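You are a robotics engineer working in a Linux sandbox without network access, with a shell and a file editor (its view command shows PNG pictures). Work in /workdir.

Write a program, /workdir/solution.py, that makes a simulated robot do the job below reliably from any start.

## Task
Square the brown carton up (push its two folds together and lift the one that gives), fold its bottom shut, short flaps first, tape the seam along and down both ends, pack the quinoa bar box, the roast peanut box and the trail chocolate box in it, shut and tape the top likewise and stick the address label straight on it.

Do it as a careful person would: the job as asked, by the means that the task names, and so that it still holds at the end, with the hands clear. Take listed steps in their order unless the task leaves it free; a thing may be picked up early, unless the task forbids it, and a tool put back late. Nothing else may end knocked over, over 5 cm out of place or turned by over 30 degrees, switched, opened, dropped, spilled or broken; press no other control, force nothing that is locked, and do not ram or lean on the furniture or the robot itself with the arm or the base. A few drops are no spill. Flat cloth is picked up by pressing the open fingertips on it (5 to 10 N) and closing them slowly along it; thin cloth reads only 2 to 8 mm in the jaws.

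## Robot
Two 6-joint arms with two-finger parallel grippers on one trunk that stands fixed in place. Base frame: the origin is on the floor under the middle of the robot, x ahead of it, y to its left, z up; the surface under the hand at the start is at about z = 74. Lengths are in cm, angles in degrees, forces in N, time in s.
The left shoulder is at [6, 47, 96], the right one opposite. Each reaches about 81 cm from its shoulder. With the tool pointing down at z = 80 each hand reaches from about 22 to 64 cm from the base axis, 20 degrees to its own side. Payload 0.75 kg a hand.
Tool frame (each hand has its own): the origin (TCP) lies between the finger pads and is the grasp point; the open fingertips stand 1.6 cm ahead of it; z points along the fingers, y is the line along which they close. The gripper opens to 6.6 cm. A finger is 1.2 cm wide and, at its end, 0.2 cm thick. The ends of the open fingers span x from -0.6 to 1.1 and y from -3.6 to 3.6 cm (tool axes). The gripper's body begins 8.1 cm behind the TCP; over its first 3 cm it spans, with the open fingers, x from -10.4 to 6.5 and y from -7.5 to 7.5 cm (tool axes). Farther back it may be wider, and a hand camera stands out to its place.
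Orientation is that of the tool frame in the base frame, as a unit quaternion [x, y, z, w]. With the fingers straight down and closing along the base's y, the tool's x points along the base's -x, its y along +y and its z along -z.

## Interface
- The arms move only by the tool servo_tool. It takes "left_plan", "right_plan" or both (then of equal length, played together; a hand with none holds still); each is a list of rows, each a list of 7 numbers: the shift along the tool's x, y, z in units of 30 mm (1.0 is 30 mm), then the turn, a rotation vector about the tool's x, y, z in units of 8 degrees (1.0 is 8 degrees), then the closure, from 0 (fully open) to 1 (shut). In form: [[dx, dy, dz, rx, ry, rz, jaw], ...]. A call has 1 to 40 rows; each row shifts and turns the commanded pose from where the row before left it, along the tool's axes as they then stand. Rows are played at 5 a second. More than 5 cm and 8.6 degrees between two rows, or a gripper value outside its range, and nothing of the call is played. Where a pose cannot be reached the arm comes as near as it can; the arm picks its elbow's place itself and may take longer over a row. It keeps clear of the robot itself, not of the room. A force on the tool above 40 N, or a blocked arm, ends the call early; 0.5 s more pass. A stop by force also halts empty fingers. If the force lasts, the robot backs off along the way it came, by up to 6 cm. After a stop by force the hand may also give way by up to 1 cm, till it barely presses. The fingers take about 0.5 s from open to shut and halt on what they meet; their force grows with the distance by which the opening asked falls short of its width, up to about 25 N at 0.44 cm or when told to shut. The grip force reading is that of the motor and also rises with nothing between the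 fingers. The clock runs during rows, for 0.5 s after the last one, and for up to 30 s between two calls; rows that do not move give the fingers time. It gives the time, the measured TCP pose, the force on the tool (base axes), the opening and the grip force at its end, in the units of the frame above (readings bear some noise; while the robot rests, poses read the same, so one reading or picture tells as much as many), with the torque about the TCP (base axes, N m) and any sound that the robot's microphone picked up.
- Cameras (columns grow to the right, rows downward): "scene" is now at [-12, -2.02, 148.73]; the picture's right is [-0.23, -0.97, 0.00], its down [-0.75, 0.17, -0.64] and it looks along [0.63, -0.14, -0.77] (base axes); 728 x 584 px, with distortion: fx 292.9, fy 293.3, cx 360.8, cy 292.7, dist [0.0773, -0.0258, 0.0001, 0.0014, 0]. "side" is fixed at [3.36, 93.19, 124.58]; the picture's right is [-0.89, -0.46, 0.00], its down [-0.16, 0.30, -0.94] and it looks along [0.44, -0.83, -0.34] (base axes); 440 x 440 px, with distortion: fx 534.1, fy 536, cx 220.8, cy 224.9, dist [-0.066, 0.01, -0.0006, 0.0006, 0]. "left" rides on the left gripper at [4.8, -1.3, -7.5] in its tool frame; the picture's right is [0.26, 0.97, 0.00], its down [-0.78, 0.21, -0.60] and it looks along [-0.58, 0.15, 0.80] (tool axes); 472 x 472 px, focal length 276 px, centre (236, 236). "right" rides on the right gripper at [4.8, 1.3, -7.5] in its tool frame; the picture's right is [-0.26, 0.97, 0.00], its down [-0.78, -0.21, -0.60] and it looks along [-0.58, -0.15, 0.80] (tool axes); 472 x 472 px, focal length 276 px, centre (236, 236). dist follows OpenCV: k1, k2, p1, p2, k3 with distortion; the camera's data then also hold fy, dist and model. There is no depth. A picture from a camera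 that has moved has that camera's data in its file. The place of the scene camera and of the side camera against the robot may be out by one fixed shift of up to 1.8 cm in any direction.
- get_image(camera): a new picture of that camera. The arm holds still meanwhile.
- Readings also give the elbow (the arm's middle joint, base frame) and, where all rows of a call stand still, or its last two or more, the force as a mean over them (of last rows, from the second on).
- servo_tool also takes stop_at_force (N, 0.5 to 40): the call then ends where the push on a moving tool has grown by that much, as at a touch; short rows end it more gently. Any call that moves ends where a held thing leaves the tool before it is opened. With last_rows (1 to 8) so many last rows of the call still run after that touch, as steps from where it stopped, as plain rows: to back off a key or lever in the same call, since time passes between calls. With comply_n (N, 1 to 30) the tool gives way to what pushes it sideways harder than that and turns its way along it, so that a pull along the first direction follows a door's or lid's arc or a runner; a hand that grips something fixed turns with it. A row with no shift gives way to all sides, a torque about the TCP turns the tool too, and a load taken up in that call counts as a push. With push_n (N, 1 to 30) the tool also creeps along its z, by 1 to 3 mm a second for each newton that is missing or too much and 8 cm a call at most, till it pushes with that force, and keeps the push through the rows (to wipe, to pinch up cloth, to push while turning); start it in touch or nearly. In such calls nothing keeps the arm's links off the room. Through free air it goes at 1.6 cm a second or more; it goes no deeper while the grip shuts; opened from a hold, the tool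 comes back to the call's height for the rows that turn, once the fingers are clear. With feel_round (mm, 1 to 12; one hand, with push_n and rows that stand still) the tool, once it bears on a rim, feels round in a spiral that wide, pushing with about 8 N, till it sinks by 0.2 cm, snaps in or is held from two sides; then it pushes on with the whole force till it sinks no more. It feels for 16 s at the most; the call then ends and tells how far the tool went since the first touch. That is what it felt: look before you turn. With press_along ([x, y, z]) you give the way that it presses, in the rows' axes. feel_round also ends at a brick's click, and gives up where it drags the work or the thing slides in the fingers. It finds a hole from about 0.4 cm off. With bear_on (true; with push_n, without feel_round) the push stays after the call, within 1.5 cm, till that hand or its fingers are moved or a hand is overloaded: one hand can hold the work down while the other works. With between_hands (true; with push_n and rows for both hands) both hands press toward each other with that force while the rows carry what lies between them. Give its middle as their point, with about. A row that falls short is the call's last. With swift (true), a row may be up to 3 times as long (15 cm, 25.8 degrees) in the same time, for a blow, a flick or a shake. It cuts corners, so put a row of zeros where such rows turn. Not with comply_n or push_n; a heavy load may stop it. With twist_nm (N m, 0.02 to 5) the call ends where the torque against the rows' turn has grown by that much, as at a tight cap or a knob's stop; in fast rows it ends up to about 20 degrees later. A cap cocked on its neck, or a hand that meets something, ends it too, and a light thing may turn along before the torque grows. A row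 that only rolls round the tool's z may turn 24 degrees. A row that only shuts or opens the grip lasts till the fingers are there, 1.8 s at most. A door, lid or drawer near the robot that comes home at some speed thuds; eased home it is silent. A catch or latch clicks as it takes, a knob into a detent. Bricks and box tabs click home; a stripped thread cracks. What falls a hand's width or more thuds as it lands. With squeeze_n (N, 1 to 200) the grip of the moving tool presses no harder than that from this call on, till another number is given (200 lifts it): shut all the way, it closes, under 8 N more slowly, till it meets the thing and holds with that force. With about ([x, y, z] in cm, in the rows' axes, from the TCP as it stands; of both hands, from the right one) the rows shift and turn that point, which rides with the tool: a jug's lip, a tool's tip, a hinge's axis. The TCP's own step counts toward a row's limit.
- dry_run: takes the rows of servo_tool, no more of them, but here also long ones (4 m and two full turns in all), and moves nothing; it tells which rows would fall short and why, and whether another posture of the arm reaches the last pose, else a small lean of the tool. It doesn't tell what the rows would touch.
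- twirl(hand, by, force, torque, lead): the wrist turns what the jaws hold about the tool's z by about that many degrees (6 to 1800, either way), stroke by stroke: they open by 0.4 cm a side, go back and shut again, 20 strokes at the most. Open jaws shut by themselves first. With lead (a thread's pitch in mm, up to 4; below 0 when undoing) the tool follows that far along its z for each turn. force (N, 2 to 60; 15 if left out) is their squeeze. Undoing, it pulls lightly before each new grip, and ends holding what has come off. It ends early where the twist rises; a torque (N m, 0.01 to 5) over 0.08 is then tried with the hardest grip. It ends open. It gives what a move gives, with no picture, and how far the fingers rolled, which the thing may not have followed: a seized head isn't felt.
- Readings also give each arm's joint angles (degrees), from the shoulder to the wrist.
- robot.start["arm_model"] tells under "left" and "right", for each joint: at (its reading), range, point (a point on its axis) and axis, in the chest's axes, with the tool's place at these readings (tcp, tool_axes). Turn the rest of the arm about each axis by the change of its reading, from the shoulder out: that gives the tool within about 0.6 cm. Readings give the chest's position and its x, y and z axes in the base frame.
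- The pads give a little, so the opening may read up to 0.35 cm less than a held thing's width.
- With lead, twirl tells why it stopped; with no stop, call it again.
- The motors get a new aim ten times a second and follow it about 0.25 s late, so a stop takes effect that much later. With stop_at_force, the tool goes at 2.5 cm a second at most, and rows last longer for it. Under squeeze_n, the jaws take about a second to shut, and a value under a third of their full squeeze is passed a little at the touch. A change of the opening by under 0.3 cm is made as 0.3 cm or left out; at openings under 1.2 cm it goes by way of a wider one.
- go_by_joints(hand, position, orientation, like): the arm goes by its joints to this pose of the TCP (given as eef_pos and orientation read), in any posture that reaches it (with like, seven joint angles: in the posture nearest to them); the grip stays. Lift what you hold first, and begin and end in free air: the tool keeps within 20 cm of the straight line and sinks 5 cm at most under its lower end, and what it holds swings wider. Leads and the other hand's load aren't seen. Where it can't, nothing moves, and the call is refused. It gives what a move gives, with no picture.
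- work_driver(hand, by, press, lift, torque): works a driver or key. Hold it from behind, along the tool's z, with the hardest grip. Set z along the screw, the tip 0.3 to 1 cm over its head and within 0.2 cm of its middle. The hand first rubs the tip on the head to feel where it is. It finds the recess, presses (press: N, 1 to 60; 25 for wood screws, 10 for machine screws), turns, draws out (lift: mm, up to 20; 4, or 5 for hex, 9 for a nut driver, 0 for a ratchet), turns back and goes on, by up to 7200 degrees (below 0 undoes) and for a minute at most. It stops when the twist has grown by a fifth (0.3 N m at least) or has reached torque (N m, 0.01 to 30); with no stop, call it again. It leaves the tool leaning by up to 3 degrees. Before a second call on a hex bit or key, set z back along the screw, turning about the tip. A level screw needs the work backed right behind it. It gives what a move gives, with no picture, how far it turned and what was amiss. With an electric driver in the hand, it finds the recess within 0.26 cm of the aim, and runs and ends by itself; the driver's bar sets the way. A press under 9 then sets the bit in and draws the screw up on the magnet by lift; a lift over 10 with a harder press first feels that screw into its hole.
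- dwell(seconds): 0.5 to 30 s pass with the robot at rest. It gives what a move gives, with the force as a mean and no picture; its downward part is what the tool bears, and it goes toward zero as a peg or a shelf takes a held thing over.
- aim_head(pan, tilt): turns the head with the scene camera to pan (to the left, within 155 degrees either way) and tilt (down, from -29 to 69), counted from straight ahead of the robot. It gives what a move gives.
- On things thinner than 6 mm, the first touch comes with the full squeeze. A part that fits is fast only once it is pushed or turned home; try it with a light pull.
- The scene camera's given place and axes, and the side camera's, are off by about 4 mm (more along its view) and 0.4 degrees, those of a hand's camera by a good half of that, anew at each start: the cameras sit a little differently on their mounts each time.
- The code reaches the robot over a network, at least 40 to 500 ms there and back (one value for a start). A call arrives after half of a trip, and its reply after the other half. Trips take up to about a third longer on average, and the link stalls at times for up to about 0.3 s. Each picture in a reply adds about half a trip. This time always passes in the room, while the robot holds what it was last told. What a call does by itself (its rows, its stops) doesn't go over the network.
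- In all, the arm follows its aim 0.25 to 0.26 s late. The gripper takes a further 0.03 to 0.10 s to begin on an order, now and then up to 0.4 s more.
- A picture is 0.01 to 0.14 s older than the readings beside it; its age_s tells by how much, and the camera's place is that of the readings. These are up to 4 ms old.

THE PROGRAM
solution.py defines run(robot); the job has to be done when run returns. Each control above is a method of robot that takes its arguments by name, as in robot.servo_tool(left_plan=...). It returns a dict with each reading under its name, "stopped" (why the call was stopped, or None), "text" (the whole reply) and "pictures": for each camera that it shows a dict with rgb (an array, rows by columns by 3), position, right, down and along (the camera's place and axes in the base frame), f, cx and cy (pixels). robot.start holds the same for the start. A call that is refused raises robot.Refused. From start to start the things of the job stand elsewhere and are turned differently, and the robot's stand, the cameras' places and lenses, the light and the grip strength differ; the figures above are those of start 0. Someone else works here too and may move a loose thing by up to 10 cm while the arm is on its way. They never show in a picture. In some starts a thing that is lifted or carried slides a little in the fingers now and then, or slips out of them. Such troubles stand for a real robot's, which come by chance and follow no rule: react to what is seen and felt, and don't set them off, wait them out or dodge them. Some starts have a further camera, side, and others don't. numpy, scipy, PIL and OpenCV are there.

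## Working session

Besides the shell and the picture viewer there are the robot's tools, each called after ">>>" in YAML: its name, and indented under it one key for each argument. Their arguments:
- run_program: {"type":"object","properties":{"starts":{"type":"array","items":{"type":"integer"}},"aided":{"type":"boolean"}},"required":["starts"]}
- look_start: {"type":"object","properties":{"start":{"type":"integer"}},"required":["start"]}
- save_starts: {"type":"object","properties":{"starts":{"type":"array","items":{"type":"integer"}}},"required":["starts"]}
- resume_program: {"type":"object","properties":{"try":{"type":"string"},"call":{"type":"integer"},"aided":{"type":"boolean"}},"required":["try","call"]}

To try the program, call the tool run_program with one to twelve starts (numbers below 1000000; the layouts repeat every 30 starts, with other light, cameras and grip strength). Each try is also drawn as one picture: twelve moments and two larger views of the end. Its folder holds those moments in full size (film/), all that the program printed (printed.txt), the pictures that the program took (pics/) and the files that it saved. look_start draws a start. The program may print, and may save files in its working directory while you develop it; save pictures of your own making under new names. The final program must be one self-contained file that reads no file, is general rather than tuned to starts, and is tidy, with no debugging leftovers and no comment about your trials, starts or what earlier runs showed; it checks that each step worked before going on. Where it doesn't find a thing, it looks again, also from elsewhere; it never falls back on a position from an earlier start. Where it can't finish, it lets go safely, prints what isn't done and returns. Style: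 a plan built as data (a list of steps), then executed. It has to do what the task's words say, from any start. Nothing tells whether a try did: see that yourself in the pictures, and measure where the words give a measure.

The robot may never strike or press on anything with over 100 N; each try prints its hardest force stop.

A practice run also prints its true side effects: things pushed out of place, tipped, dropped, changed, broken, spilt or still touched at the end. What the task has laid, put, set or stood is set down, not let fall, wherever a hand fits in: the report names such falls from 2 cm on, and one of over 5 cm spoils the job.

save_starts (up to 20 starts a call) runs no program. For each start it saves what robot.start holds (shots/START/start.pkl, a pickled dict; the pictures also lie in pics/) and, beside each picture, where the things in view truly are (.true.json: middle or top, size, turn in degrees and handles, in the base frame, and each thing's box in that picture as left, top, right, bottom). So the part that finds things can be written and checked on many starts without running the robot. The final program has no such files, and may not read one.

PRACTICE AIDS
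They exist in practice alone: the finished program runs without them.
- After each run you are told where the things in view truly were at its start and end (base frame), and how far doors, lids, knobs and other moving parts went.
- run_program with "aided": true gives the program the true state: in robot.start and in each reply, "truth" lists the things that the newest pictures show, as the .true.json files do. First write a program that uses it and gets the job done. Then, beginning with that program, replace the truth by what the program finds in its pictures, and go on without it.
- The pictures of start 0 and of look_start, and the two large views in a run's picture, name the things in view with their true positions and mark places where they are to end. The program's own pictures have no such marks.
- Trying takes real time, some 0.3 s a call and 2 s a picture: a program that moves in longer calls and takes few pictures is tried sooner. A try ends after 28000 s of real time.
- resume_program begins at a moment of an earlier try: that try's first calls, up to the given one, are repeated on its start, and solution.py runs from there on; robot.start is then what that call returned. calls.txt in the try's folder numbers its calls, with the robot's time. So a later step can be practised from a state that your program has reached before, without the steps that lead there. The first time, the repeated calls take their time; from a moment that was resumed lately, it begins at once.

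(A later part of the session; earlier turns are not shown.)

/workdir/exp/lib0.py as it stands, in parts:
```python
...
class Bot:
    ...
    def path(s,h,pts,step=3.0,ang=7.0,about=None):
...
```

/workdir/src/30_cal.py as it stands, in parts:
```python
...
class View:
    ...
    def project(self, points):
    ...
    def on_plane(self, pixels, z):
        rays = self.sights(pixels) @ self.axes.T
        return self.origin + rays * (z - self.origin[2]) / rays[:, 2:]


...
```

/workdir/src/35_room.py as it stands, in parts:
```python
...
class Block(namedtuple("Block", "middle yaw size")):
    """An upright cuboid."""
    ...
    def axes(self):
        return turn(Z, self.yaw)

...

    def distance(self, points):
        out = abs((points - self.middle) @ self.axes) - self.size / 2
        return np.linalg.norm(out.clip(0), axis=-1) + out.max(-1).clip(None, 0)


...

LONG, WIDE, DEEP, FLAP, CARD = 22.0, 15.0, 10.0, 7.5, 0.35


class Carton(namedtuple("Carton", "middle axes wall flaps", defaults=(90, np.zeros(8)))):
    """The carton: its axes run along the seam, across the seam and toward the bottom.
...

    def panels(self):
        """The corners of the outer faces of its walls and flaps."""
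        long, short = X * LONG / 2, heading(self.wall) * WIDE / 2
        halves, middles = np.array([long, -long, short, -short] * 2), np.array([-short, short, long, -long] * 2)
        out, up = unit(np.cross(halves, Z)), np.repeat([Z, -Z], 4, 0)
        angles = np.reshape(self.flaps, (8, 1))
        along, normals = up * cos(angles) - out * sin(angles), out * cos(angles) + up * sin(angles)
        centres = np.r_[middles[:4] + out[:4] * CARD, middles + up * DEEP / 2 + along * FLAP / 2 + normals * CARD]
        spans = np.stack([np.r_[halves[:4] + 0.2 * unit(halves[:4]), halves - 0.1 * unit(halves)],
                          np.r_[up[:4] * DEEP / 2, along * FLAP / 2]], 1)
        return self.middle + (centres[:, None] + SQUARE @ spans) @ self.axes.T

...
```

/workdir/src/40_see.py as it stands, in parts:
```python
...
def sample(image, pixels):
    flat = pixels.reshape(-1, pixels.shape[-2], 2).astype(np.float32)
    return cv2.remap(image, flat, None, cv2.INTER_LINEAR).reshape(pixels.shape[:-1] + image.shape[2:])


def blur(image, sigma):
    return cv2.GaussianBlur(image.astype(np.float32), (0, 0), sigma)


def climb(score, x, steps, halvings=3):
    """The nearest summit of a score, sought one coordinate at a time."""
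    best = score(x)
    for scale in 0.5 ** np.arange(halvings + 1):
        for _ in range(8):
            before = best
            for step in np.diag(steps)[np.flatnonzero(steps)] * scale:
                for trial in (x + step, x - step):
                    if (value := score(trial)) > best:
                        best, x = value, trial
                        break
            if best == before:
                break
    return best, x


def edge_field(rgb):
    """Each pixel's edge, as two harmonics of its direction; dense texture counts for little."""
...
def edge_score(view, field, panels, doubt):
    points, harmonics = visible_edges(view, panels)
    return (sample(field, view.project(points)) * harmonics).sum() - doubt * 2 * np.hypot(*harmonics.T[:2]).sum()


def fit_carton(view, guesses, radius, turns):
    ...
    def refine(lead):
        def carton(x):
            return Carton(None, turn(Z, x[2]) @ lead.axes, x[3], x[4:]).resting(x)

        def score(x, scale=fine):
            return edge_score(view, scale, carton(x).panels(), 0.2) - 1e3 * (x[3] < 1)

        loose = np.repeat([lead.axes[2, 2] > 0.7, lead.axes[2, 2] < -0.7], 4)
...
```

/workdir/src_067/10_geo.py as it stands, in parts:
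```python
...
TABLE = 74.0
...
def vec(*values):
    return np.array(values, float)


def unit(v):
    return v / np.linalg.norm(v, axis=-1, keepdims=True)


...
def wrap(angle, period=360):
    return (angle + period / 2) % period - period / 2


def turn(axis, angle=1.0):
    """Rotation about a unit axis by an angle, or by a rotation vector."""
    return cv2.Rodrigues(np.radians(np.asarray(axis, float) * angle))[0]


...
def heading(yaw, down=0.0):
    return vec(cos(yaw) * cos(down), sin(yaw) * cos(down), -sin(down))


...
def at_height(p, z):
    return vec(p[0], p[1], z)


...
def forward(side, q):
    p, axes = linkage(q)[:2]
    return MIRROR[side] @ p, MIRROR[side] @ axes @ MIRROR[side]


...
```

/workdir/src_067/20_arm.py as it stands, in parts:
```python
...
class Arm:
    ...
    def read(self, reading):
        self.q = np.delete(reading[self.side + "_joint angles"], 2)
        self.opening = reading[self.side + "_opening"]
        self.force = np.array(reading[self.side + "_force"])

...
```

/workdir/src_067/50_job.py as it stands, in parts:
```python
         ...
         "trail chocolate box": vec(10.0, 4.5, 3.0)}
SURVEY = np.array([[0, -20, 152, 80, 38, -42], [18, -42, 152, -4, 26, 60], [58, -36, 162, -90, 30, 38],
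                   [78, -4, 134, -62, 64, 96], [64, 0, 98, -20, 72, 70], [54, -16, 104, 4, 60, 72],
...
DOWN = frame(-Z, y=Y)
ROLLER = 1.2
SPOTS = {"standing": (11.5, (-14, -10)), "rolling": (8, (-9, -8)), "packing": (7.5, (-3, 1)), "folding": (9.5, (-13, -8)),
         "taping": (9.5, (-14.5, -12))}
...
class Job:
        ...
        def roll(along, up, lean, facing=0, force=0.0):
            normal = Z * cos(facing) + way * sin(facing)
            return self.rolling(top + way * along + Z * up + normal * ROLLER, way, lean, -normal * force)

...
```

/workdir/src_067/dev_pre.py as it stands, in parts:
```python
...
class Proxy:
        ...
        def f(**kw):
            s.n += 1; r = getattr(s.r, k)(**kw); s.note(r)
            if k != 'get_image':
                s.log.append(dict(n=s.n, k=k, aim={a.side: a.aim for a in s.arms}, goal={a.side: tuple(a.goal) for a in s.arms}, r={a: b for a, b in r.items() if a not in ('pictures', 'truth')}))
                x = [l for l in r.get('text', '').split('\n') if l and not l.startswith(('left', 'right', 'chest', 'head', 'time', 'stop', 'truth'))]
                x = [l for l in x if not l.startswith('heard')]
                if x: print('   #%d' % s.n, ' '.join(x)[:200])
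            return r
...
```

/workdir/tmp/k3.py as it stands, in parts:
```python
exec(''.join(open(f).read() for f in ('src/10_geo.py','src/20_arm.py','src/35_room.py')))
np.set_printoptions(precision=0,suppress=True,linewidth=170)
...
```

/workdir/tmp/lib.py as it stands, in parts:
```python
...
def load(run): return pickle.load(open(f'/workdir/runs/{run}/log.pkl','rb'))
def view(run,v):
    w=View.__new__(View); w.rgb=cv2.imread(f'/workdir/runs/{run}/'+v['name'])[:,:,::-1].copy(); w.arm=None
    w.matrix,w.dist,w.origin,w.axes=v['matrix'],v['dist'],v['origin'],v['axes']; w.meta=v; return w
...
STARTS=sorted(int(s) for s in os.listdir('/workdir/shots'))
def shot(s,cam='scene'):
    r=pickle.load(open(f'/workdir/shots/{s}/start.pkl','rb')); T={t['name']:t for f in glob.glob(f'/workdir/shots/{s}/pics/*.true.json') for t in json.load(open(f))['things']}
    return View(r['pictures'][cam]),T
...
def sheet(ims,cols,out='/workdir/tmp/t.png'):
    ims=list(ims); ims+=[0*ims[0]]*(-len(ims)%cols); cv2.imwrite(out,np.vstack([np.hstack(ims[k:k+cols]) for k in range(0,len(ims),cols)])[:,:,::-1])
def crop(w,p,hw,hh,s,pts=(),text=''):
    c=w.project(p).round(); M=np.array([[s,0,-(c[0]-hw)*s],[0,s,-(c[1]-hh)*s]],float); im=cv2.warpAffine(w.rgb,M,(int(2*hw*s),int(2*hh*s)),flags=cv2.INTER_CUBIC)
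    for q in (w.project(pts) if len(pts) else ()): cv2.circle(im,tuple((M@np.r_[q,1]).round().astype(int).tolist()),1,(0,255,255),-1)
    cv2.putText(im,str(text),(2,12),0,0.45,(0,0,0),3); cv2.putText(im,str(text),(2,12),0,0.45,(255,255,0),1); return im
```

View /workdir/tmp/t.png

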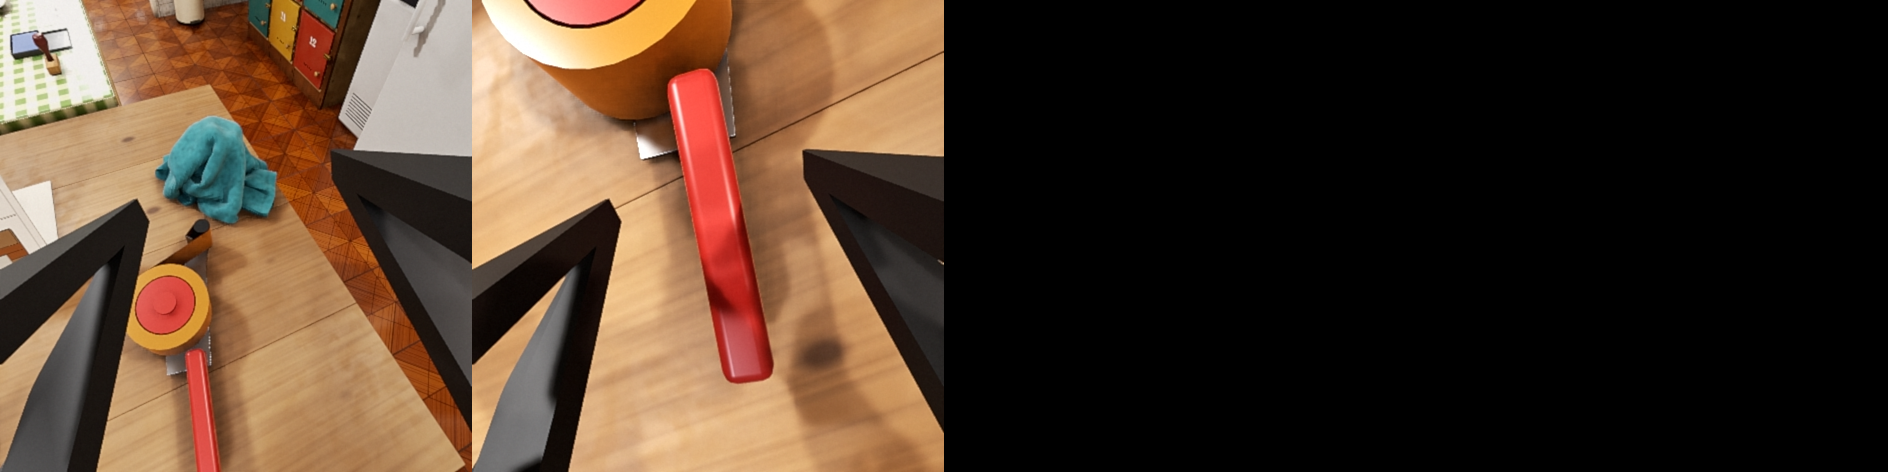

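```bash
cd /workdir && python3 - <<'E'
s=open('src/40_see.py').read()
s=s.replace('''def climb(score''','''def ramp(value, width):
    return np.clip(value / width + 0.5, 0, 1)


def climb(score''')
s=s.replace('''            return edge_score(view, scale, carton(x).panels(), 0.2) - 1e3 * (x[3] < 1)
''','''            surprise = abs(x[3] - lead.wall) * (1 if loose.any() else 0) + np.minimum(abs(x[4:] - lead.flaps), 60).sum() / 8
            return edge_score(view, scale, carton(x).panels(), 0.2) - surprise - 1e3 * (x[3] < 1)
''')
s+='''

def colours(rgb):
    """Hue, saturation and brightness."""
    return cv2.split(cv2.cvtColor(blur(rgb, 0.5) / 255, cv2.COLOR_RGB2HSV))


def tinted(rgb, tint):
    """How surely each pixel has a tint, given as hue, spread of the hue and least saturation."""
    hue, saturation, brightness = colours(rgb)
    return ramp(tint[1] - abs(wrap(hue - tint[0])), 5) * ramp(saturation - tint[2], 0.1) * ramp(saturation * brightness - 0.11, 0.04)


def patches(view, mask, height, count=4):
    """Where the largest patches of a mask lie, if they are at a given height."""
    _, _, stats, centres = cv2.connectedComponentsWithStats(mask.astype(np.uint8))
    largest = [k for k in 1 + np.argsort(-stats[1:, 4])[:count] if stats[k, 4] > 25]
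    return [view.on_plane(centres[k], height)[0] for k in largest]


def within(view, block):
    """Mask of the pixels that look into a block."""
    mask = np.zeros(view.rgb.shape[:2], np.uint8)
    return cv2.fillConvexPoly(mask, cv2.convexHull(view.project(block.corners()).astype(np.int32)), 1) > 0


def cover(view, sums, points):
    """The integral of an image over the outline of a convex body, in square cm; sums is the image summed along its rows."""
    a = cv2.convexHull(view.project(points).astype(np.float32))[:, 0]
    b, top, height = np.roll(a, -1, 0), a[:, 1].min(), np.ptp(a[:, 1])
    rows = top + height * (np.arange(40) + 0.5) / 40
    shares = (rows[:, None] - a[:, 1]) / (b[:, 1] - a[:, 1] + 1e-9)
    columns, crossed = (a[:, 0] + shares * (b - a)[:, 0] - 0.5).clip(0, sums.shape[1] - 1), abs(shares - 0.5) <= 0.5
    left, right = np.where(crossed, columns, np.inf).min(1), np.where(crossed, columns, 0).max(1)
    pixel = (points.mean(0) - view.origin) @ view.axes[:, 2] / view.matrix[0, 0]
    return (sample(sums, np.c_[right, rows]) - sample(sums, np.c_[left, rows])).mean() * height * pixel ** 2


def best_fit(score, guesses, step=0.8, keep=4):
    """The best block that can be had by sliding and turning one of the guesses, with its score."""
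    def refine(guess):
        def moved(x):
            return guess._replace(middle=guess.middle + guess.axes @ at_height(x, 0), yaw=guess.yaw + x[2])

        best, x = climb(lambda x: score(moved(x)), np.zeros(3), step * vec(1, 1, 8), 4)
        return best, moved(x)

    return max(map(refine, sorted(guesses, key=score)[-keep:]), key=lambda fit: fit[0], default=(0.0, None))


def find_corner(view):
    """The table's near left corner, where its pale top ends."""
    xs, ys = np.arange(20, 62, 0.25), np.arange(-10, 50, 0.25)
    pale = sample(blur(view.rgb[..., 2], 0.8), view.project(np.stack(np.meshgrid(xs, ys, TABLE, indexing="ij"), -1)[:, :, 0]))
    front = np.median(np.gradient(pale, axis=0)[:90, :110], 1).argmax()
    return vec(xs[front], ys[100 + np.median(np.gradient(pale, axis=1)[front + 4:, 100:], 0).argmin()], TABLE)


def fit_box(view, name, region, guess=None):
    """A small box, found by its colour within a region of the picture or near a guess; None if it is not there."""
    size, tint = BOXES[name]
    colour, (_, saturation, brightness) = tinted(view.rgb, tint) * region, colours(view.rgb)
    glare = ramp(0.2 - saturation, 0.08) * ramp(brightness - 0.6, 0.1) * region
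    sums, field = np.cumsum(np.maximum(2 * colour, 1.3 * glare) - 1, 1), edge_field(view.rgb)
    field = blur(field, 1) - blur(field, 6)
    guesses = [guess] if guess else [Block(at_height(spot + ahead * unit(spot - view.origin), TABLE + size[way][2] / 2), yaw, size[way])
                                     for spot in patches(view, colour > 0.5, TABLE + 2) for ahead in (0, 3)
                                     for way in ([0, 1, 2], [0, 2, 1], [1, 2, 0]) for yaw in range(0, 180, 20)]

    def score(box):
        pixel = np.linalg.norm(box.middle - view.origin) / view.matrix[0, 0]
        return cover(view, sums, box.corners()) + 2 * pixel * edge_score(view, field, box.panels(), 0.1) - 4 * (box.size[2] > size[2])

    best, box = best_fit(score, guesses, keep=6)
    if best < 12 or cover(view, np.cumsum(colour, 1), box.corners()) < 4:
        return None
    return box, best


def fit_label(view, region, guess=None):
    """The white label on its dark feeder, or None."""
    _, saturation, brightness = colours(view.rgb)
    white, dark = ramp(0.2 - saturation, 0.06) * ramp(brightness - 0.65, 0.1), ramp(0.55 - brightness, 0.1)
    whites, darks, field = np.cumsum(white - 0.5, 1), np.cumsum(dark, 1), edge_field(view.rgb)
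    field = blur(field, 1) - blur(field, 6)
    guesses = [guess] if guess else [Block(spot, yaw, LABEL) for spot in patches(view, (blur(white, 2) > 0.5) & region, TABLE + FEEDER[2], 6)
                                     for yaw in range(-60, 61, 15)]

    def score(label):
        pixel, corners = np.linalg.norm(label.middle - view.origin) / view.matrix[0, 0], label.corners()
        border = cover(view, darks, feeder_of(label).corners()) - cover(view, darks, corners)
        return cover(view, whites, corners) + border / 8 + 2 * pixel * edge_score(view, field, corners[None, 4:], 0.1)

    best, label = best_fit(score, guesses)
    return (label, best) if best > 25 else None


def fit_gun(view, region):
    """The tape gun lying on the table with its red hub up, or None."""
    red = tinted(view.rgb, RED) * region
    sums = np.cumsum(red - 0.5, 1)
    guesses = [Block(at_height(spot - turn(Z, yaw) @ HUB.mean(0), TABLE + GUN[2] / 2), yaw, GUN)
               for spot in patches(view, red > 0.5, TABLE + GUN[2]) for yaw in range(-180, 180, 8)]
    best, gun = best_fit(lambda gun: sum(cover(view, sums, gun.middle + part @ gun.axes.T) for part in (HUB, HANDLE)), guesses, 0.4)
    return (gun, best) if best > 20 else None


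def fit_held_gun(view, middle, axes):
    """Where the gun truly is in the hand, near where it is thought to be: its middle, its axes and how well it was seen."""
    _, saturation, brightness = colours(view.rgb)
    known = np.maximum(ramp(brightness - 0.55, 0.1), ramp(saturation - 0.4, 0.1) * ramp(brightness - 0.15, 0.05)).astype(np.float32)
    red = tinted(view.rgb, RED)

    def contrast(image, sigma):
        return np.cumsum(known * (image - blur(image * known, sigma) / (blur(known, sigma) + 1e-3)), 1)

    def placed(x):
        turned = axes @ turn(np.r_[0, x[3:]])
        return middle + axes @ (GUN_GRIP + x[:3]) - turned @ GUN_GRIP, turned

    def score(x):
        place, turned = placed(x)
        return sum(cover(view, sums, place + part @ turned.T) for part, sums in parts) - ((x / vec(1.5, 0.6, 0.6, 12, 4)) ** 2).sum()

    x = np.zeros(5)
    for sigma, step in ((9, 1.0), (3, 0.25)):
        vivid, reds = contrast(2 * saturation.clip(0.3), sigma), contrast(red, sigma)
        parts = (ROLL, vivid), (BAND, 2 * vivid), (HUB, reds)
        x = max((x + vec(0, 0, 0, pivot * step, 0) for pivot in range(-9, 19, 3)), key=score)
        best, x = climb(score, x, step * vec(0.6, 0.6, 0.6, 2, 2), 3)
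    return *placed(x), best
'''
open('src/40_see.py','w').write(s)
s=open('src/35_room.py').read()
s=s.replace('''    def distance(self, points):''','''    def panels(self):
        return self.corners()[[[4, 5, 6, 7], [0, 1, 5, 4], [1, 2, 6, 5], [2, 3, 7, 6], [3, 0, 4, 7]], :]

    def distance(self, points):''')
s=s.replace('''


LONG, WIDE''','''

def disc(centre, radius):
    return np.array([centre + radius * heading(angle) for angle in range(0, 360, 15)])


RED, GREEN, BLUE = (355, 16, 0.22), (105, 42, 0.15), (218, 22, 0.35)
BOXES = {"roast peanut box": (vec(7.5, 5.2, 4.0), RED), "quinoa bar box": (vec(9.0, 4.8, 3.8), GREEN),
         "trail chocolate box": (vec(10.0, 4.5, 3.0), BLUE)}
LABEL, FEEDER = vec(11.4, 7.6, 0), vec(11.8, 12, 7.5)

# The tape gun in its own axes: from the handle toward the roller, across, and along the roller.
GUN, GUN_GRIP, ROLLER, ROLLER_RADIUS = vec(30.7, 12.5, 5.8), vec(-4.3, -1.8, -1), vec(14.15, -5.05, 0), 1.2
HANDLE = Block(vec(-9.3, -1.75, -0.2), 0, vec(12.1, 2.2, 3)).corners()
HUB = disc(vec(3.7, 0.9, 2.6), 3.7)
ROLL = np.r_[disc(vec(3.7, 0.9, 2.4), 5.4), disc(vec(3.7, 0.9, -2.4), 5.4)]
BAND = np.array([(u, v, w) for u, v in ((10.5, 1.2), (15.1, -4.3), (15.3, -5.5)) for w in (-2.4, 2.4)])


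def feeder_of(label):
    return Block(label.middle + label.axes @ vec(2.8, 0, -FEEDER[2] / 2), label.yaw, FEEDER)


LONG, WIDE''')
open('src/35_room.py','w').write(s)
s=open('src/50_job.py').read()
i=s.index('BOXES = '); j=s.index('SURVEY =')
s=s[:i]+s[j:]
s=s.replace('ROLLER = 1.2\n','')
open('src/50_job.py','w').write(s)
E
cat > tmp/ts.py <<'E'
# finders on the saved starts
exec(open('tmp/lib.py').read())
import time
from multiprocessing import Pool
def one(s):
    w,T=shot(s); t0=time.process_time(); c=find_corner(w); out=f'{s} {c[:2]}'; ims=[]
    top=within(w,Block(c+vec(21,-55,2),0,vec(42,110,4)))
    g=fit_gun(w,top); tg=next((v for k,v in T.items() if 'gun' in k),None)
    if g and tg: off=g[0].middle-tg['centre']; out+=f" gun{off[:2]}{g[0].yaw-tg['yaw']:.1f} q{g[1]:.0f}"
    else: out+=' NOGUN'
    near=within(w,Block(c+vec(17,-40,2),0,vec(34,80,4)))&~within(w,g[0])
    for n in BOXES:
        b=fit_box(w,n,near); t=T.get(n)
        out+=f" |{(b[0].middle-t['centre'])[:2]}{wrap(b[0].yaw-t['yaw'],180):.0f} q{b[1]:.0f}{'!'*int(b[0].size[2]>BOXES[n][0][2])}" if b and t else ' |none'
    b=fit_label(w,within(w,Block(c+vec(29,-30,7.5),0,vec(22,34,0)))); t=T.get('address label')
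    out+=f" |L{(b[0].middle-t['centre'])[:2]}{wrap(b[0].yaw-t['yaw']-90,180):.0f} q{b[1]:.0f}" if b and t else ' |none'
    return out+' %.0fs'%(time.process_time()-t0)
cv2.setNumThreads(1)
for o in Pool(2).map(one,[int(a) for a in sys.argv[1:]] or STARTS): print(o)
E
OMP_NUM_THREADS=1 python3 tmp/ts.py
```

```text
0 [26.5 24.8] NOGUN |[-0.9 -1. ]-2 q102 |[-1. -1.]0 q118 |[-0.9 -1. ]0 q87 |L[-0.7 -1. ]-1 q63 3s
1 [31.8 25.2] gun[ 0.1 -0.8]1.6 q32 |[-0.5 -0.3]0 q79 |[-0.5 -0.4]0 q116 |[-0.5 -0.2]-1 q62 |none 4s
2 [33.8 34. ] NOGUN |[ 1.3 -1.5]-0 q91 |[ 1.3 -1.6]-1 q112 |none |none 3s
3 [33.8 36.5] gun[1.4 0.3]1.0 q30 |[1.4 0.7]-0 q91 |[1.4 0.6]-0 q112 |[1.6 0.6]-0 q69 |L[1.2 0.2]-1 q54 4s
4 [34.  35.2] NOGUN |[ 0.2 -0.5]-86 q65! |[ 1.6 -0.5]-2 q94 |none |L[ 4.9 -0.9]1 q33 3s
5 [28.  26.2] gun[ 1.2 -0.7]0.8 q31 |[0.7 0.4]-1 q95 |[0.7 0.3]-0 q108 |[0.9 0.3]-0 q90 |L[0.9 0.2]-1 q70 3s
6 [27.5 25.8] NOGUN |[0.2 0.1]-3 q78 |[0.1 0. ]-1 q100 |[0.1 0.1]-1 q64 |L[  7.5 -15.4]32 q37 4s
7 [32. 36.] NOGUN |[-0.2  0.2]0 q89 |[-0.3 -0. ]-0 q106 |[0.  0.2]1 q80 |L[ 2.6 -1.5]2 q49 3s
8 [31.8 35.2] NOGUN |[-0.8  0. ]1 q100 |[-0.7 -0.1]-0 q121 |[-0.9 -0.2]0 q69 |none 3s
9 [28.8 26. ] gun[1.8 0.4]1.2 q31 |[1.2 0.4]-1 q99 |[1.2 0.3]-1 q112 |[1.3 0.5]0 q90 |L[1.2 0.5]0 q70 3s
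10 [31.8 34. ] NOGUN |[-0.6 -1.4]-0 q90 |[-0.6 -1.3]-1 q122 |[-0.6 -1.3]-0 q83 |L[-0.8 -1.4]1 q45 3s
11 [32.2 37. ] gun[0.7 0.7]1.8 q30 |[-0.1  1.2]1 q95 |[-0.1  1. ]0 q104 |[0.1 1. ]-3 q65 |L[-0.3 -1.2]2 q43 3s
30 [28.2 24.2] gun[ 1.3 -2.2]0.6 q32 |[ 1.  -1.3]-1 q104 |[ 0.9 -1.4]0 q120 |[ 1.  -1.4]1 q95 |L[ 1.1 -1.4]-1 q69 3s
31 [33.2 24.5] NOGUN |[ 0.7 -1.2]-0 q93 |[ 0.7 -1.1]1 q123 |[ 0.6 -1. ]-0 q91 |L[ 0.5 -1. ]1 q67 3s
32 [33.  37.2] NOGUN |[0.8 1.5]0 q79 |[0.8 1.2]-1 q106 |[0.9 1.3]-1 q78 |L[1.  1.2]0 q63 3s
33 [32.2 34.8] gun[ 0.4 -1.2]1.0 q34 |[-0.2 -0.8]0 q77 |[-0.1 -0.9]0 q105 |[-0.1 -0.8]2 q68 |L[-0.2 -0.9]-1 q58 3s
34 [33.2 34.5] NOGUN |[ 0.9 -0.9]1 q104 |[ 0.9 -1.1]-1 q120 |none |none 3s
35 [27.8 25. ] NOGUN |[ 0.4 -0.6]-1 q95 |[ 0.4 -0.6]-1 q115 |[ 0.5 -0.6]3 q89 |L[ 0.4 -0.7]-1 q59 3s
36 [27.8 24. ] gun[ 1.1 -1.3]1.0 q28 |[ 0.3 -1.4]0 q84 |[ 0.3 -1.4]-1 q111 |[ 0.2 -1.4]-0 q79 |L[  7.7 -16.6]32 q34 3s
37 [32.5 36.2] NOGUN |[0.1 0.6]-1 q102 |[-0.   0.6]-1 q118 |none |L[ 0.8 -2.9]3 q25 3s
38 [31.5 37. ] NOGUN |[-0.8  1.3]1 q95 |[-0.8  1.1]3 q94 |[-0.6  1. ]2 q83 |L[4.  0.8]81 q39 3s
39 [28.5 25.8] gun[ 1.8 -0.8]1.0 q29 |[ 1.2 -0.2]-0 q89 |[ 1.2 -0.5]-0 q108 |[ 1.4 -0.3]0 q49 |none 3s
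40 [32.2 35.8] NOGUN |[ 0.1 -0.1]-1 q86 |[-0.1 -0.2]0 q106 |[-0.1 -0.2]-1 q80 |L[ 2.9 -1.8]3 q33 3s
41 [34.2 36. ] NOGUN |[1.8 0.4]1 q109 |[1.9 0.2]0 q108 |[2.  0.2]-2 q82 |L[ 4.8 -0.4]0 q42 3s
60 [26.2 25.5] NOGUN |[-1.1 -0. ]0 q119 |[-1. -0.]1 q125 |[-1.1  0.1]0 q94 |L[-1.1  0.1]-0 q71 3s
61 [33.8 24.5] NOGUN |[ 1.5 -1.1]0 q87 |[ 1.7 -1.2]1 q120 |[ 1.8 -1. ]2 q95 |L[ 1.8 -1. ]1 q58 3s
62 [32.5 36. ] NOGUN |[0.2 0.4]0 q83 |[0.1 0.3]-1 q98 |[0.2 0.3]-1 q84 |L[0.1 0.1]1 q59 3s
63 [31.8 36.5] NOGUN |[-0.7  1. ]1 q88 |[-0.7  0.8]-0 q125 |none |L[0.1 0.7]-1 q29 3s
64 [31.5 36.5] NOGUN |[-1.   1.1]1 q98 |[-0.8  0.9]-0 q123 |[-0.8  1. ]1 q77 |L[-0.7  1.1]-0 q60 3s
65 [28. 27.] NOGUN |[0.8 1.1]-1 q93 |[0.7 0.9]-0 q108 |[1. 1.]2 q90 |L[ 3.2 -0.8]3 q34 3s
66 [26.8 26.5] NOGUN |[-0.8  1. ]4 q96 |[-0.8  0.9]-1 q114 |[-0.8  1. ]-1 q61 |L[  6.9 -14.6]37 q31 3s
67 [32. 37.] NOGUN |[-0.4  1.2]0 q96 |[-0.5  1.1]-1 q121 |[-0.5  1.2]-0 q71 |L[ 3.3 -1.6]-89 q31 3s
```

```bash
cd /workdir && cat > tmp/gm.py <<'E'
exec(open('tmp/lib.py').read())
np.set_printoptions(precision=2)
OFF={'0':vec(.5,-.25,0),'3':vec(.4,-.3,0),'1':vec(-.4,.3,0)}
def gun_views():
    out=[]
    for run in sorted(os.listdir('runs')):
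        if run<'028': continue
        try: V=load(run)['views']
        except Exception: continue
        for v in V:
            g=v.get('truth',{}).get('red tape gun')
            if not g or 'gap' not in v or run[-1] not in OFF or 'world' not in v or not v['world']['head'].any() or not os.path.exists(f"runs/{run}/{v['name']}"): continue
            m=vec(*g['centre']); held=2<v['gap']['right']<3
            if held:
                p,ax=forward('right',v['q']['right']); d=m-g['handles'][0]; w=unit(np.cross(d,-ax[:,1])); u=turn(w,-np.degrees(np.arctan2(1.75,9.4)))@unit(d); A=np.column_stack([u,np.cross(w,u),w])
            elif g['tilt']<1 and abs(m[2]-76.9)<.1: A=turn(Z,g['yaw'])
            else: continue
            out.append((run,v,m+OFF[run[-1]],A,held))
    return out
if __name__=='__main__':
    G=gun_views(); H=[g for g in G if not g[4] and ('high' in g[1]['name'] or 'ready' in g[1]['name'])]; print([(g[0],g[1]['name']) for g in H], sum(g[4] for g in G))
    pick=H[:2]+H[-2:]+[g for g in G if g[4] and g[0]=='055_start3' and g[1]['name'][:3] in('497','501','507','515')]; ims=[]
    for run,v,m,A,held in pick:
        w=view(run,v); P=m+np.vstack([HUB,HANDLE,ROLL,BAND,ROLLER+2.5*Z])@A.T; k=240 if 'ready' in v['name'] else 120 if v['side'] else 60
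        ims.append(crop(w,m-A[:,0]*(6 if k==240 else -3),k,k,240/k,P,v['name']))
    sheet(ims,4)
E
python3 tmp/gm.py
```

```text
[('064_start0', '237rhigh.png'), ('064_start0', '239rready.png'), ('066_start0', '237rhigh.png'), ('066_start0', '239rready.png'), ('066_start0', '494rhigh.png'), ('066_start0', '496rready.png')] 174
```

View /workdir/tmp/t.png

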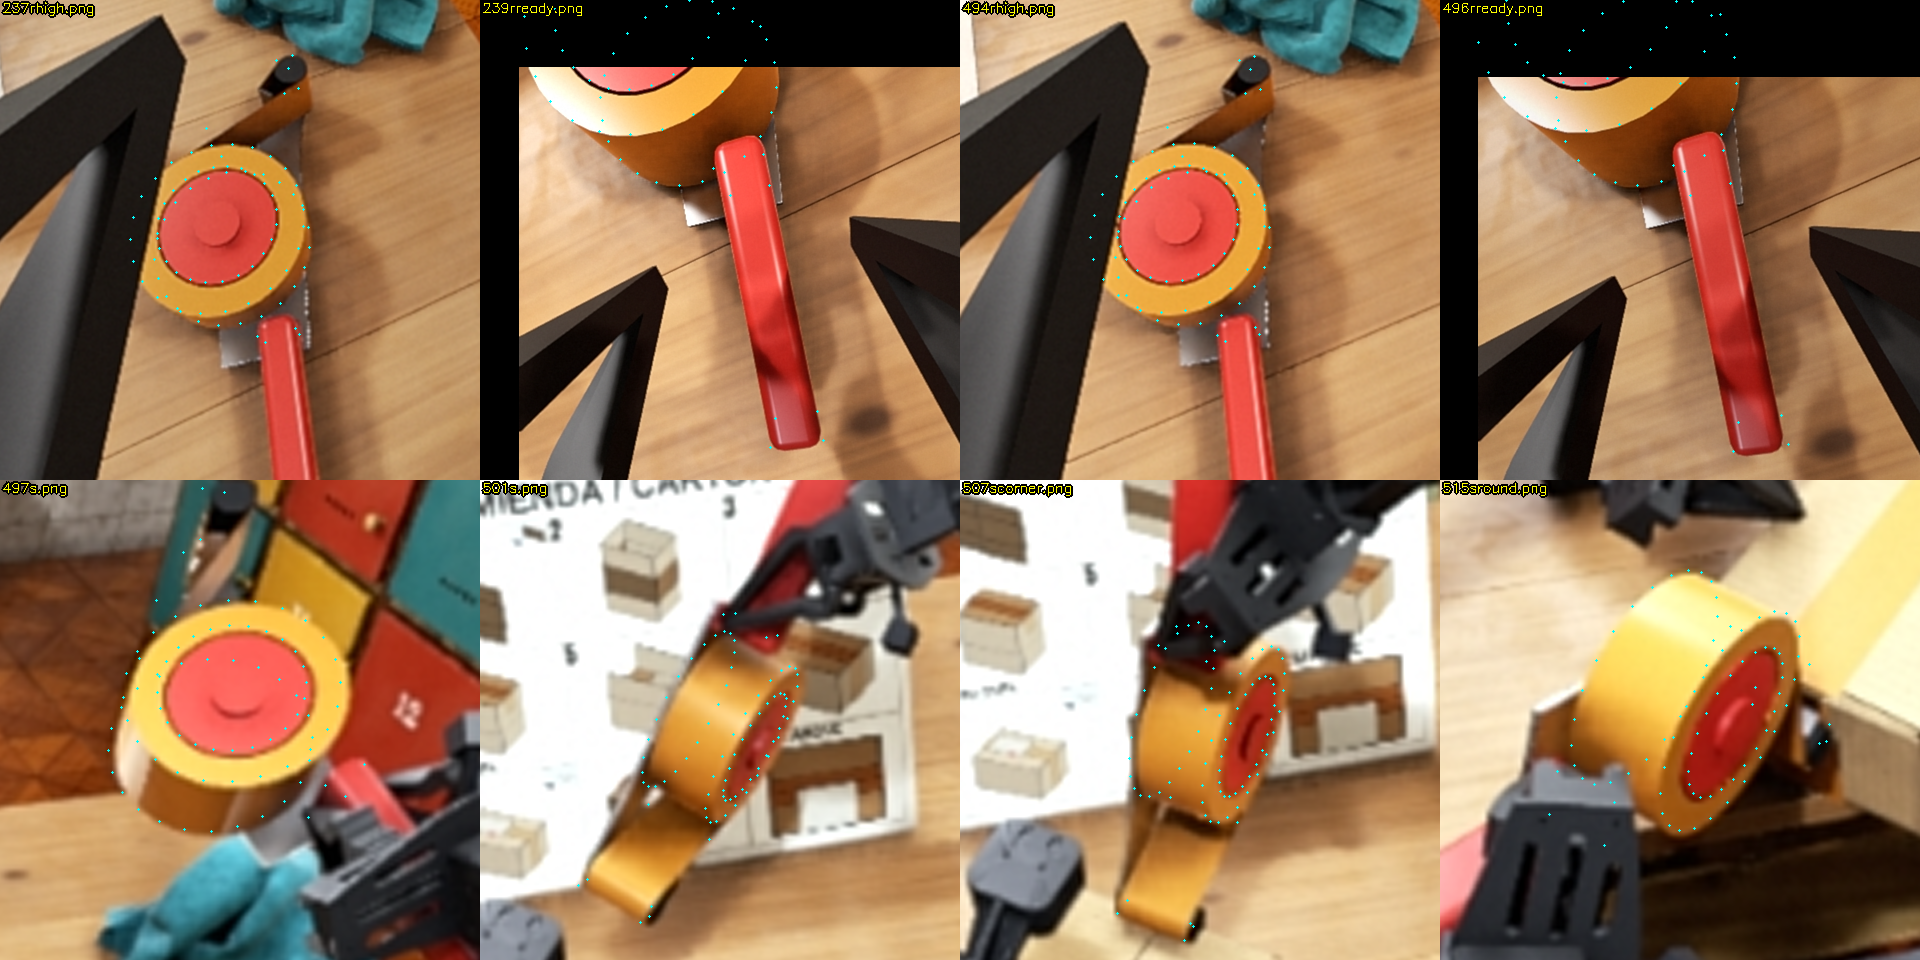

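```bash
cd /workdir && cat > tmp/x.py <<'E'
exec(open('tmp/gm.py').read().split("if __name__")[0])
G=gun_views(); L=[g for g in G if not g[4] and ('high' in g[1]['name'] or 'ready' in g[1]['name'])]
S=[g for g in G if not g[4] and g[1]['name'][3:]=='s.png'][::25]; Hd=[g for g in G if g[4] and g[1]['side'] is None and (g[1]['name'][3:] in('s.png','sover.png')) and g[2][1]>-45]
print(len(L),len(S),len(Hd))
def prep(gs,f): return [(w:=view(g[0],g[1]),np.cumsum(f(w),1),g[2],g[3]) for g in gs]
def fit(D,shape,x): 
    b,x=climb(lambda x:sum(cover(w,s,m+shape(x)@A.T) for w,s,m,A in D),vec(*x),np.full(len(x),.3),3); print(b/len(D),x)
red=lambda w:tinted(w.rgb,RED)-.5
def handle(x): return np.array([(u,x[2]+v*(1.1-c),x[3]+w*(x[4]-(.3-c))) for u in x[:2] for v in(-1,1) for w in(-1,1) for c in (0,.3)])
for gs in (L,S,L+S): fit(prep(gs,red),handle,(-15.35,-3.2,-1.75,0,1.8))
for gs in (L+S,Hd,L+S+Hd): fit(prep(gs,red),lambda x:disc(x[:3],x[3]),(3.7,.9,2.6,3.7))
def viv(w): s=colours(w.rgb)[1].clip(.3); return s-blur(s,3)
D=prep(Hd,viv); fit(D,lambda x:np.r_[disc(x[:3],x[3]),disc(np.r_[x[:2],x[4]],x[3])],(3.7,.9,2.4,5.4,-2.4))
fit(D,lambda x:np.array([(u,v,w) for u,v in((10.5,x[0]),(x[1],-4.3),(x[2],x[3])) for w in x[4:]]),(1.2,15.1,15.3,-5.5,-2.4,2.4))
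E
python3 tmp/x.py
```

```text
6 5 40
23.19330041129592 [-15.57  -2.15  -1.67  -4.5    5.55]
20.127350093385093 [-15.31  -2.98  -1.52   0.     1.5 ]
17.900633449018095 [-15.24  -2.3   -1.71  -0.26   1.5 ]
9.741520897058988 [3.36 0.9  2.41 3.44]
0.8709040361326439 [3.4  0.98 2.6  2.61]
2.384976758139036 [3.29 0.94 2.6  3.14]
1.329264170246535 [ 4.97  0.68  2.4   6.   -2.1 ]
1.0693759723932807 [ 2.51 15.81 15.07 -6.1  -3.45  2.4 ]
```

```bash
cd /workdir && cat > tmp/x.py <<'E'
exec(open('tmp/gm.py').read().split("if __name__")[0])
R=[]
for s in STARTS:
    w,T=shot(s); c=find_corner(w); g=fit_gun(w,within(w,Block(c+vec(21,-55,2),0,vec(42,110,4))))[0]; hsv=np.dstack(colours(w.rgb)); hsv[...,0]=wrap(hsv[...,0])
    at=lambda P:np.median(sample(hsv,w.project(g.middle+P@g.axes.T)),0)
    tab=sample(hsv,w.project(c+np.array([(x,y,0) for x in range(2,30,2) for y in (-3,-6,-9,-12)])))
    R.append(np.r_[at(disc(vec(3.4,.9,2.6),2.3)),at(disc(vec(-9,-1.75,1.3),.5)),at(disc(vec(3.4,.9,2.4),4.6)),np.median(tab,0)])
print(np.percentile(R,[0,10,50,90,100],axis=0))
G=gun_views(); print([(g[0][:3],g[1]['name'][:-4]) for g in G if g[4] and g[1]['side'] is None and (g[1]['name'][3:] in('s.png','sover.png')) and g[2][1]>-45])
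E
python3 tmp/x.py
```

```text
[[ 2.03  0.7   0.73  1.35  0.65  0.67 25.59  0.7   0.73 26.71  0.28  0.75]
 [ 2.86  0.78  0.75  2.54  0.7   0.76 29.22  0.73  0.75 30.08  0.31  0.78]
 [ 3.84  0.8   0.87  3.72  0.76  0.85 32.56  0.77  0.88 32.87  0.37  0.88]
 [ 4.85  0.85  0.95  5.32  0.79  0.96 36.2   0.8   0.96 35.71  0.47  0.94]
 [ 5.24  0.88  1.    5.89  0.84  0.99 40.15  0.82  1.   37.46  0.51  0.99]]
[('034', '173sover'), ('036', '176sover'), ('037', '176sover'), ('038', '187s'), ('039', '177s'), ('039', '179sover'), ('047', '237s'), ('047', '239sover'), ('048', '240s'), ('050', '236s'), ('051', '236s'), ('054', '500s'), ('055', '501s'), ('066', '247s'), ('066', '256sover'), ('066', '505s'), ('066', '514sover'), ('067', '247s'), ('067', '250s'), ('067', '254s'), ('067', '258s'), ('067', '262s'), ('067', '269s'), ('067', '273s'), ('067', '277s'), ('067', '281s'), ('067', '285s'), ('067', '289s'), ('067', '293s'), ('067', '297s'), ('067', '301s'), ('067', '305s'), ('067', '309s'), ('067', '313s'), ('067', '317s'), ('067', '321s'), ('067', '325s'), ('067', '329s'), ('067', '333s'), ('067', '337s')]
```

```bash
cd /workdir && sed -i 's/RED, GREEN, BLUE = (355, 16, 0.22)/RED, GREEN, BLUE = (358, 17, 0.22)/' src/35_room.py && cat > tmp/x.py <<'E'
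exec(open('tmp/gm.py').read().split("if __name__")[0])
G=gun_views(); L=[g for g in G if not g[4] and ('high' in g[1]['name'] or 'ready' in g[1]['name'])]
S=[g for g in G if not g[4] and g[1]['name'][3:]=='s.png'][::15]; Hd=[g for g in G if g[4] and g[0]>'05' and g[1]['side'] is None and (g[1]['name'][3:] in('s.png','sover.png')) and g[2][1]>-45][:11]
print(len(L),len(S),len(Hd))
def prep(gs,f): return [(w:=view(g[0],g[1]),np.cumsum(f(w),1),g[2],g[3]) for g in gs]
def fit(D,shape,x): 
    b,x=climb(lambda x:sum(cover(w,s,m+shape(x)@A.T)/(((m+shape(x).mean(0)@A.T-w.origin)@w.axes[:,2])/((m-w.origin)@w.axes[:,2]))**2 for w,s,m,A in D),vec(*x),np.full(len(x),.3),3); print(b/len(D),x)
red=lambda w:tinted(w.rgb,RED)-.5
def handle(x): return np.array([(u,x[2]+v*(1.1-c),x[3]+w*(x[4]-(.3-c))) for u in x[:2] for v in(-1,1) for w in(-1,1) for c in (0,.3)])
for gs in (L,S,L+S): fit(prep(gs,red),handle,(-15.35,-3.2,-1.75,0,1.8))
for gs in (L+S,Hd,L+S+Hd): fit(prep(gs,red),lambda x:disc(x[:3],x[3]),(3.7,.9,2.6,3.7))
def viv(w): s=colours(w.rgb)[1].clip(.3); return s-blur(s,3)
D=prep(Hd,viv); fit(D,lambda x:np.r_[disc(x[:3],x[3]),disc(np.r_[x[:2],x[4]],x[3])],(3.7,.9,2.4,5.4,-2.4))
fit(D,lambda x:np.array([(u,v,w) for u,v in((10.5,x[0]),(x[1],-4.3),(x[2],x[3])) for w in x[4:]]),(1.2,15.1,15.3,-5.5,-2.4,2.4))
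g=L[0]; w=view(g[0],g[1]); ims=[]
for h in (2.4,-2.4):
    P=np.stack(np.meshgrid(np.arange(17,-17,-.05),np.arange(9,-9,-.05),[h],indexing='ij'),-1)[:,:,0]; im=sample(w.rgb,w.project(g[2]+P@g[3].T)).copy(); im[20::40,20::40]=255;im[21::40,20::40]=255; im[340,:]=im[:,180]=(0,255,255); ims.append(im)
sheet(ims,2)
E
python3 tmp/x.py
```

```text
6 8 11
20.119131859227334 [-15.39  -2.45  -1.75   0.11   1.5 ]
25.560560181630155 [-15.35  -2.68  -1.6   -0.04   1.73]
23.153829315296154 [-15.39  -2.45  -1.71  -0.15   1.73]
10.960065922764956 [3.36 0.9  2.52 3.55]
3.5920930079077418 [3.55 1.12 2.6  3.36]
7.59755175095183 [3.25 0.98 2.6  3.48]
1.963137961631193 [ 4.83  0.64  2.29  6.   -2.02]
1.1682638750889989 [ 4.58 15.89 14.62 -6.44 -2.74  2.32]
```

View /workdir/tmp/t.png

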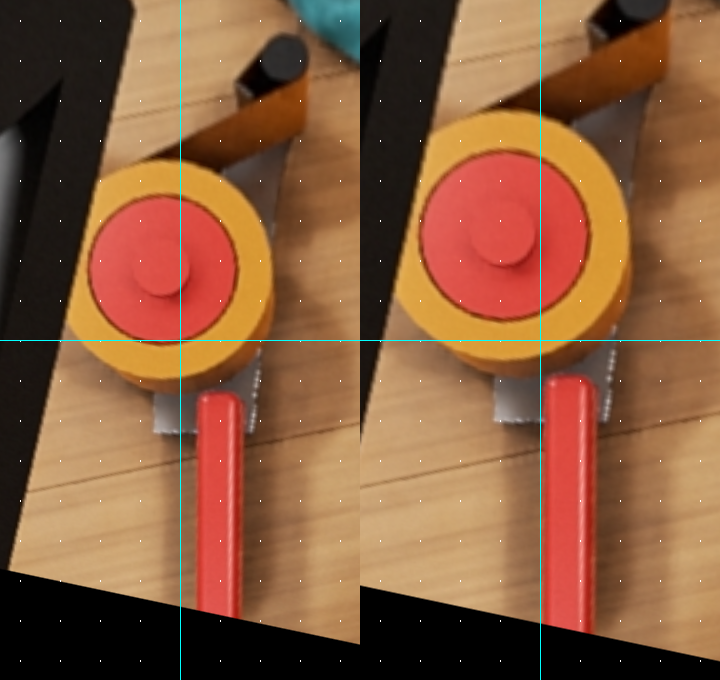

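```bash
cd /workdir && python3 - <<'E'
s=open('src/35_room.py').read()
i=s.index('HANDLE = '); j=s.index('\n\n\ndef feeder_of')
s=s[:i]+'''HANDLE = Block(vec(-8.9, -1.75, 0), 0, vec(12.9, 2.2, 3)).corners()
HUB = disc(vec(3.45, 0.87, 2.5), 3.6)
ROLL = np.r_[disc(vec(3.45, 0.87, 2.4), 5.5), disc(vec(3.45, 0.87, -2.4), 5.5)]
BAND = np.array([(u, v, w) for u, v in ((10.3, -0.6), (13.2, -6), (14.2, -6.3), (15.3, -5.3)) for w in (-2.4, 2.4)])'''+s[j:]
open('src/35_room.py','w').write(s)
E
cat > tmp/tg.py <<'E'
exec(open('tmp/gm.py').read().split("if __name__")[0])
import time
np.set_printoptions(precision=1)
ims=[]
for run,v,m,A,held in gun_views():
    if not held or run<'05' or v['side'] or m[1]<-45 or v['name'][4:-4] in('cut','down') or (run[:3]=='067' and int(v['name'][:3])%5): continue
    p,ax=forward('right',v['q']['right']); B=ax@v['world']['gun_hold']; w=view(run,v); t=time.time()
    f,F,q=fit_held_gun(w,p-B@GUN_GRIP,B); r=m+A@ROLLER
    print(run[:3],v['name'][:-4],'belief',(p+B@(ROLLER-GUN_GRIP)-r)@A,'fit',(f+F@ROLLER-r)@A,'q %.0f'%q)
print(time.time()-t)
E
python3 tmp/tg.py; sed -i "s/else: out+=' NOGUN'/else: out+=f' g{g[1]:.0f}'/" tmp/ts.py; OMP_NUM_THREADS=1 python3 tmp/ts.py 1 3 5 9 11 30 33 36 | cut -c1-90
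```

```text
050 236s belief [-0.2 -0.2  3.5] fit [0.3 0.4 0.4] q 10
050 239swall belief [ 0.4 -0.2  0.2] fit [0.1 0.1 0.3] q 7
050 241sup belief [ 0.1 -0.2  0. ] fit [-0.3  0.3  0.4] q 9
050 243scorner belief [ 0.  0. -0.] fit [ 0.4 -0.   0.3] q 10
050 245stop belief [ 0. -0. -0.] fit [0.4 0.1 0.3] q 7
050 249sedge belief [-0.2 -0.8 -0.2] fit [ 0.2 -0.2 -0.2] q 2
050 251sround belief [-0.2 -0.2 -0.2] fit [ 0.  -0.7 -0.2] q 5
051 236s belief [-0.2  0.1  3.6] fit [0.3 0.3 0.5] q 10
051 246sup belief [ 0.1 -0.3  0.1] fit [-0.5  0.1  0.5] q 9
051 248scorner belief [0.1 0.1 0.1] fit [0.4 0.1 0.3] q 10
051 250stop belief [0.  0.1 0. ] fit [0.5 0.4 0.3] q 7
051 254sedge belief [-0.2 -1.  -0.2] fit [ 0.4 -0.1 -0.2] q 2
051 256sround belief [-0.2  0.1 -0.4] fit [ 0.1 -0.4 -0.4] q 4
054 500s belief [-0.8 -0.2  3.7] fit [ 0.1 -0.1  0.4] q 10
054 504sup belief [-0.8 -1.1  0.1] fit [-1.6 -0.5  1.2] q 8
054 506scorner belief [-0.7 -0.1 -0.5] fit [ 0.2 -0.3  0.5] q 9
054 508stop belief [-0.7  0.2 -0.5] fit [ 0.2 -0.1  0.4] q 8
054 512sedge belief [-1.4 -2.1 -1.4] fit [-0.1 -0.9 -0.5] q 4
054 514sround belief [-1.   0.1 -0.4] fit [ 0.  -0.3  0. ] q 4
055 501s belief [-0.1 -0.1  3.6] fit [0.1 0.3 0.5] q 10
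055 505sup belief [ 0.  -0.5  0.1] fit [-0.4 -0.1  0.5] q 10
055 507scorner belief [0.1 0.1 0.1] fit [0.5 0.1 0.3] q 9
055 509stop belief [ 0.   0.1 -0.1] fit [ 0.2 -0.2  0.4] q 8
055 513sedge belief [-0.3 -1.2 -0.3] fit [ 0.3 -0.7 -0.2] q 4
055 515sround belief [-0.3  0.  -0.2] fit [-0.5 -0.5  1.3] q 4
066 247s belief [-0.9  0.1  2.9] fit [0.  0.2 0.2] q 12
066 251sup belief [-1.  -1.9 -0.6] fit [-1.4 -1.4  1.3] q 9
066 256sover belief [-0.7 -0.  -0.6] fit [ 0.2 -0.2  0.4] q 11
066 258scorner belief [-0.6  0.4 -1.1] fit [0.4 0.2 0.1] q 11
066 261stop belief [-0.7  0.3 -1.2] fit [ 0.3 -0.2  0. ] q 10
066 267sedge belief [-0.7  0.1 -1.3] fit [-0.5  0.   1.2] q 4
066 273sround belief [-0.6  0.5 -1.3] fit [0.3 0.4 0.3] q 5
066 505s belief [-0.7  0.1  3.7] fit [0.  0.1 0.5] q 11
066 509sup belief [-0.6 -0.9 -0.3] fit [-0.7 -0.6  0.6] q 12
066 514sover belief [-0.4 -0.  -0.6] fit [-0.  -0.2  0.3] q 11
066 516scorner belief [-0.4  0.3 -1. ] fit [ 0.1 -0.2  0.2] q 11
066 519stop belief [-0.3  0.2 -1.2] fit [-0.1 -0.1  0.2] q 8
066 525sedge belief [-0.3  0.  -0.9] fit [-0.2 -0.2  0.4] q 3
066 531sround belief [-0.4  0.1 -1.2] fit [-0.  -0.5 -0.3] q 5
067 250s belief [-0.4  0.2  0.1] fit [0.3 0.  0.3] q 11
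067 285s belief [-0.4  0.  -0.3] fit [-0.2 -0.3  0.1] q 9
067 305s belief [-0.3  0.2 -1. ] fit [ 0.3 -0.2 -0. ] q 7
067 325s belief [-0.2  0.1 -1. ] fit [-0.  -0.3 -0.3] q 2
0.7221627235412598
1 [31.8 25.2] gun[-0.1 -1. ]0.0 q40 |[-0.5 -0.3]0 q84 |[-0.5 -0.4]0 q116 |[-0.5 -0.2]-1 q6
3 [33.8 36.5] gun[1.3 0.2]-0.6 q37 |[1.4 0.7]-0 q94 |[1.4 0.6]-0 q112 |[1.6 0.6]-0 q69 |L[
5 [28.  26.2] gun[ 1.2 -0.8]-0.2 q37 |[0.7 0.4]-1 q99 |[0.7 0.3]-0 q108 |[0.9 0.3]-0 q90 |
9 [28.8 26. ] gun[1.8 0.4]0.6 q37 |[1.3 0.4]-1 q103 |[1.2 0.3]-1 q112 |[1.3 0.5]0 q90 |L[1
11 [32.2 37. ] gun[0.6 0.6]0.4 q37 |[-0.1  1.2]1 q97 |[-0.1  1. ]0 q104 |[0.1 1. ]-3 q65 |
30 [28.2 24.2] gun[ 1.3 -2.2]0.0 q38 |[ 1.  -1.4]-1 q106 |[ 0.9 -1.4]0 q120 |[ 1.  -1.4]1 
33 [32.2 34.8] gun[ 0.2 -1.2]0.6 q41 |[-0.2 -0.8]0 q83 |[-0.1 -0.9]0 q105 |[-0.1 -0.8]2 q6
36 [27.8 24. ] gun[ 1.  -1.4]-0.2 q35 |[ 0.3 -1.3]0 q86 |[ 0.3 -1.4]-1 q111 |[ 0.2 -1.4]-0
```

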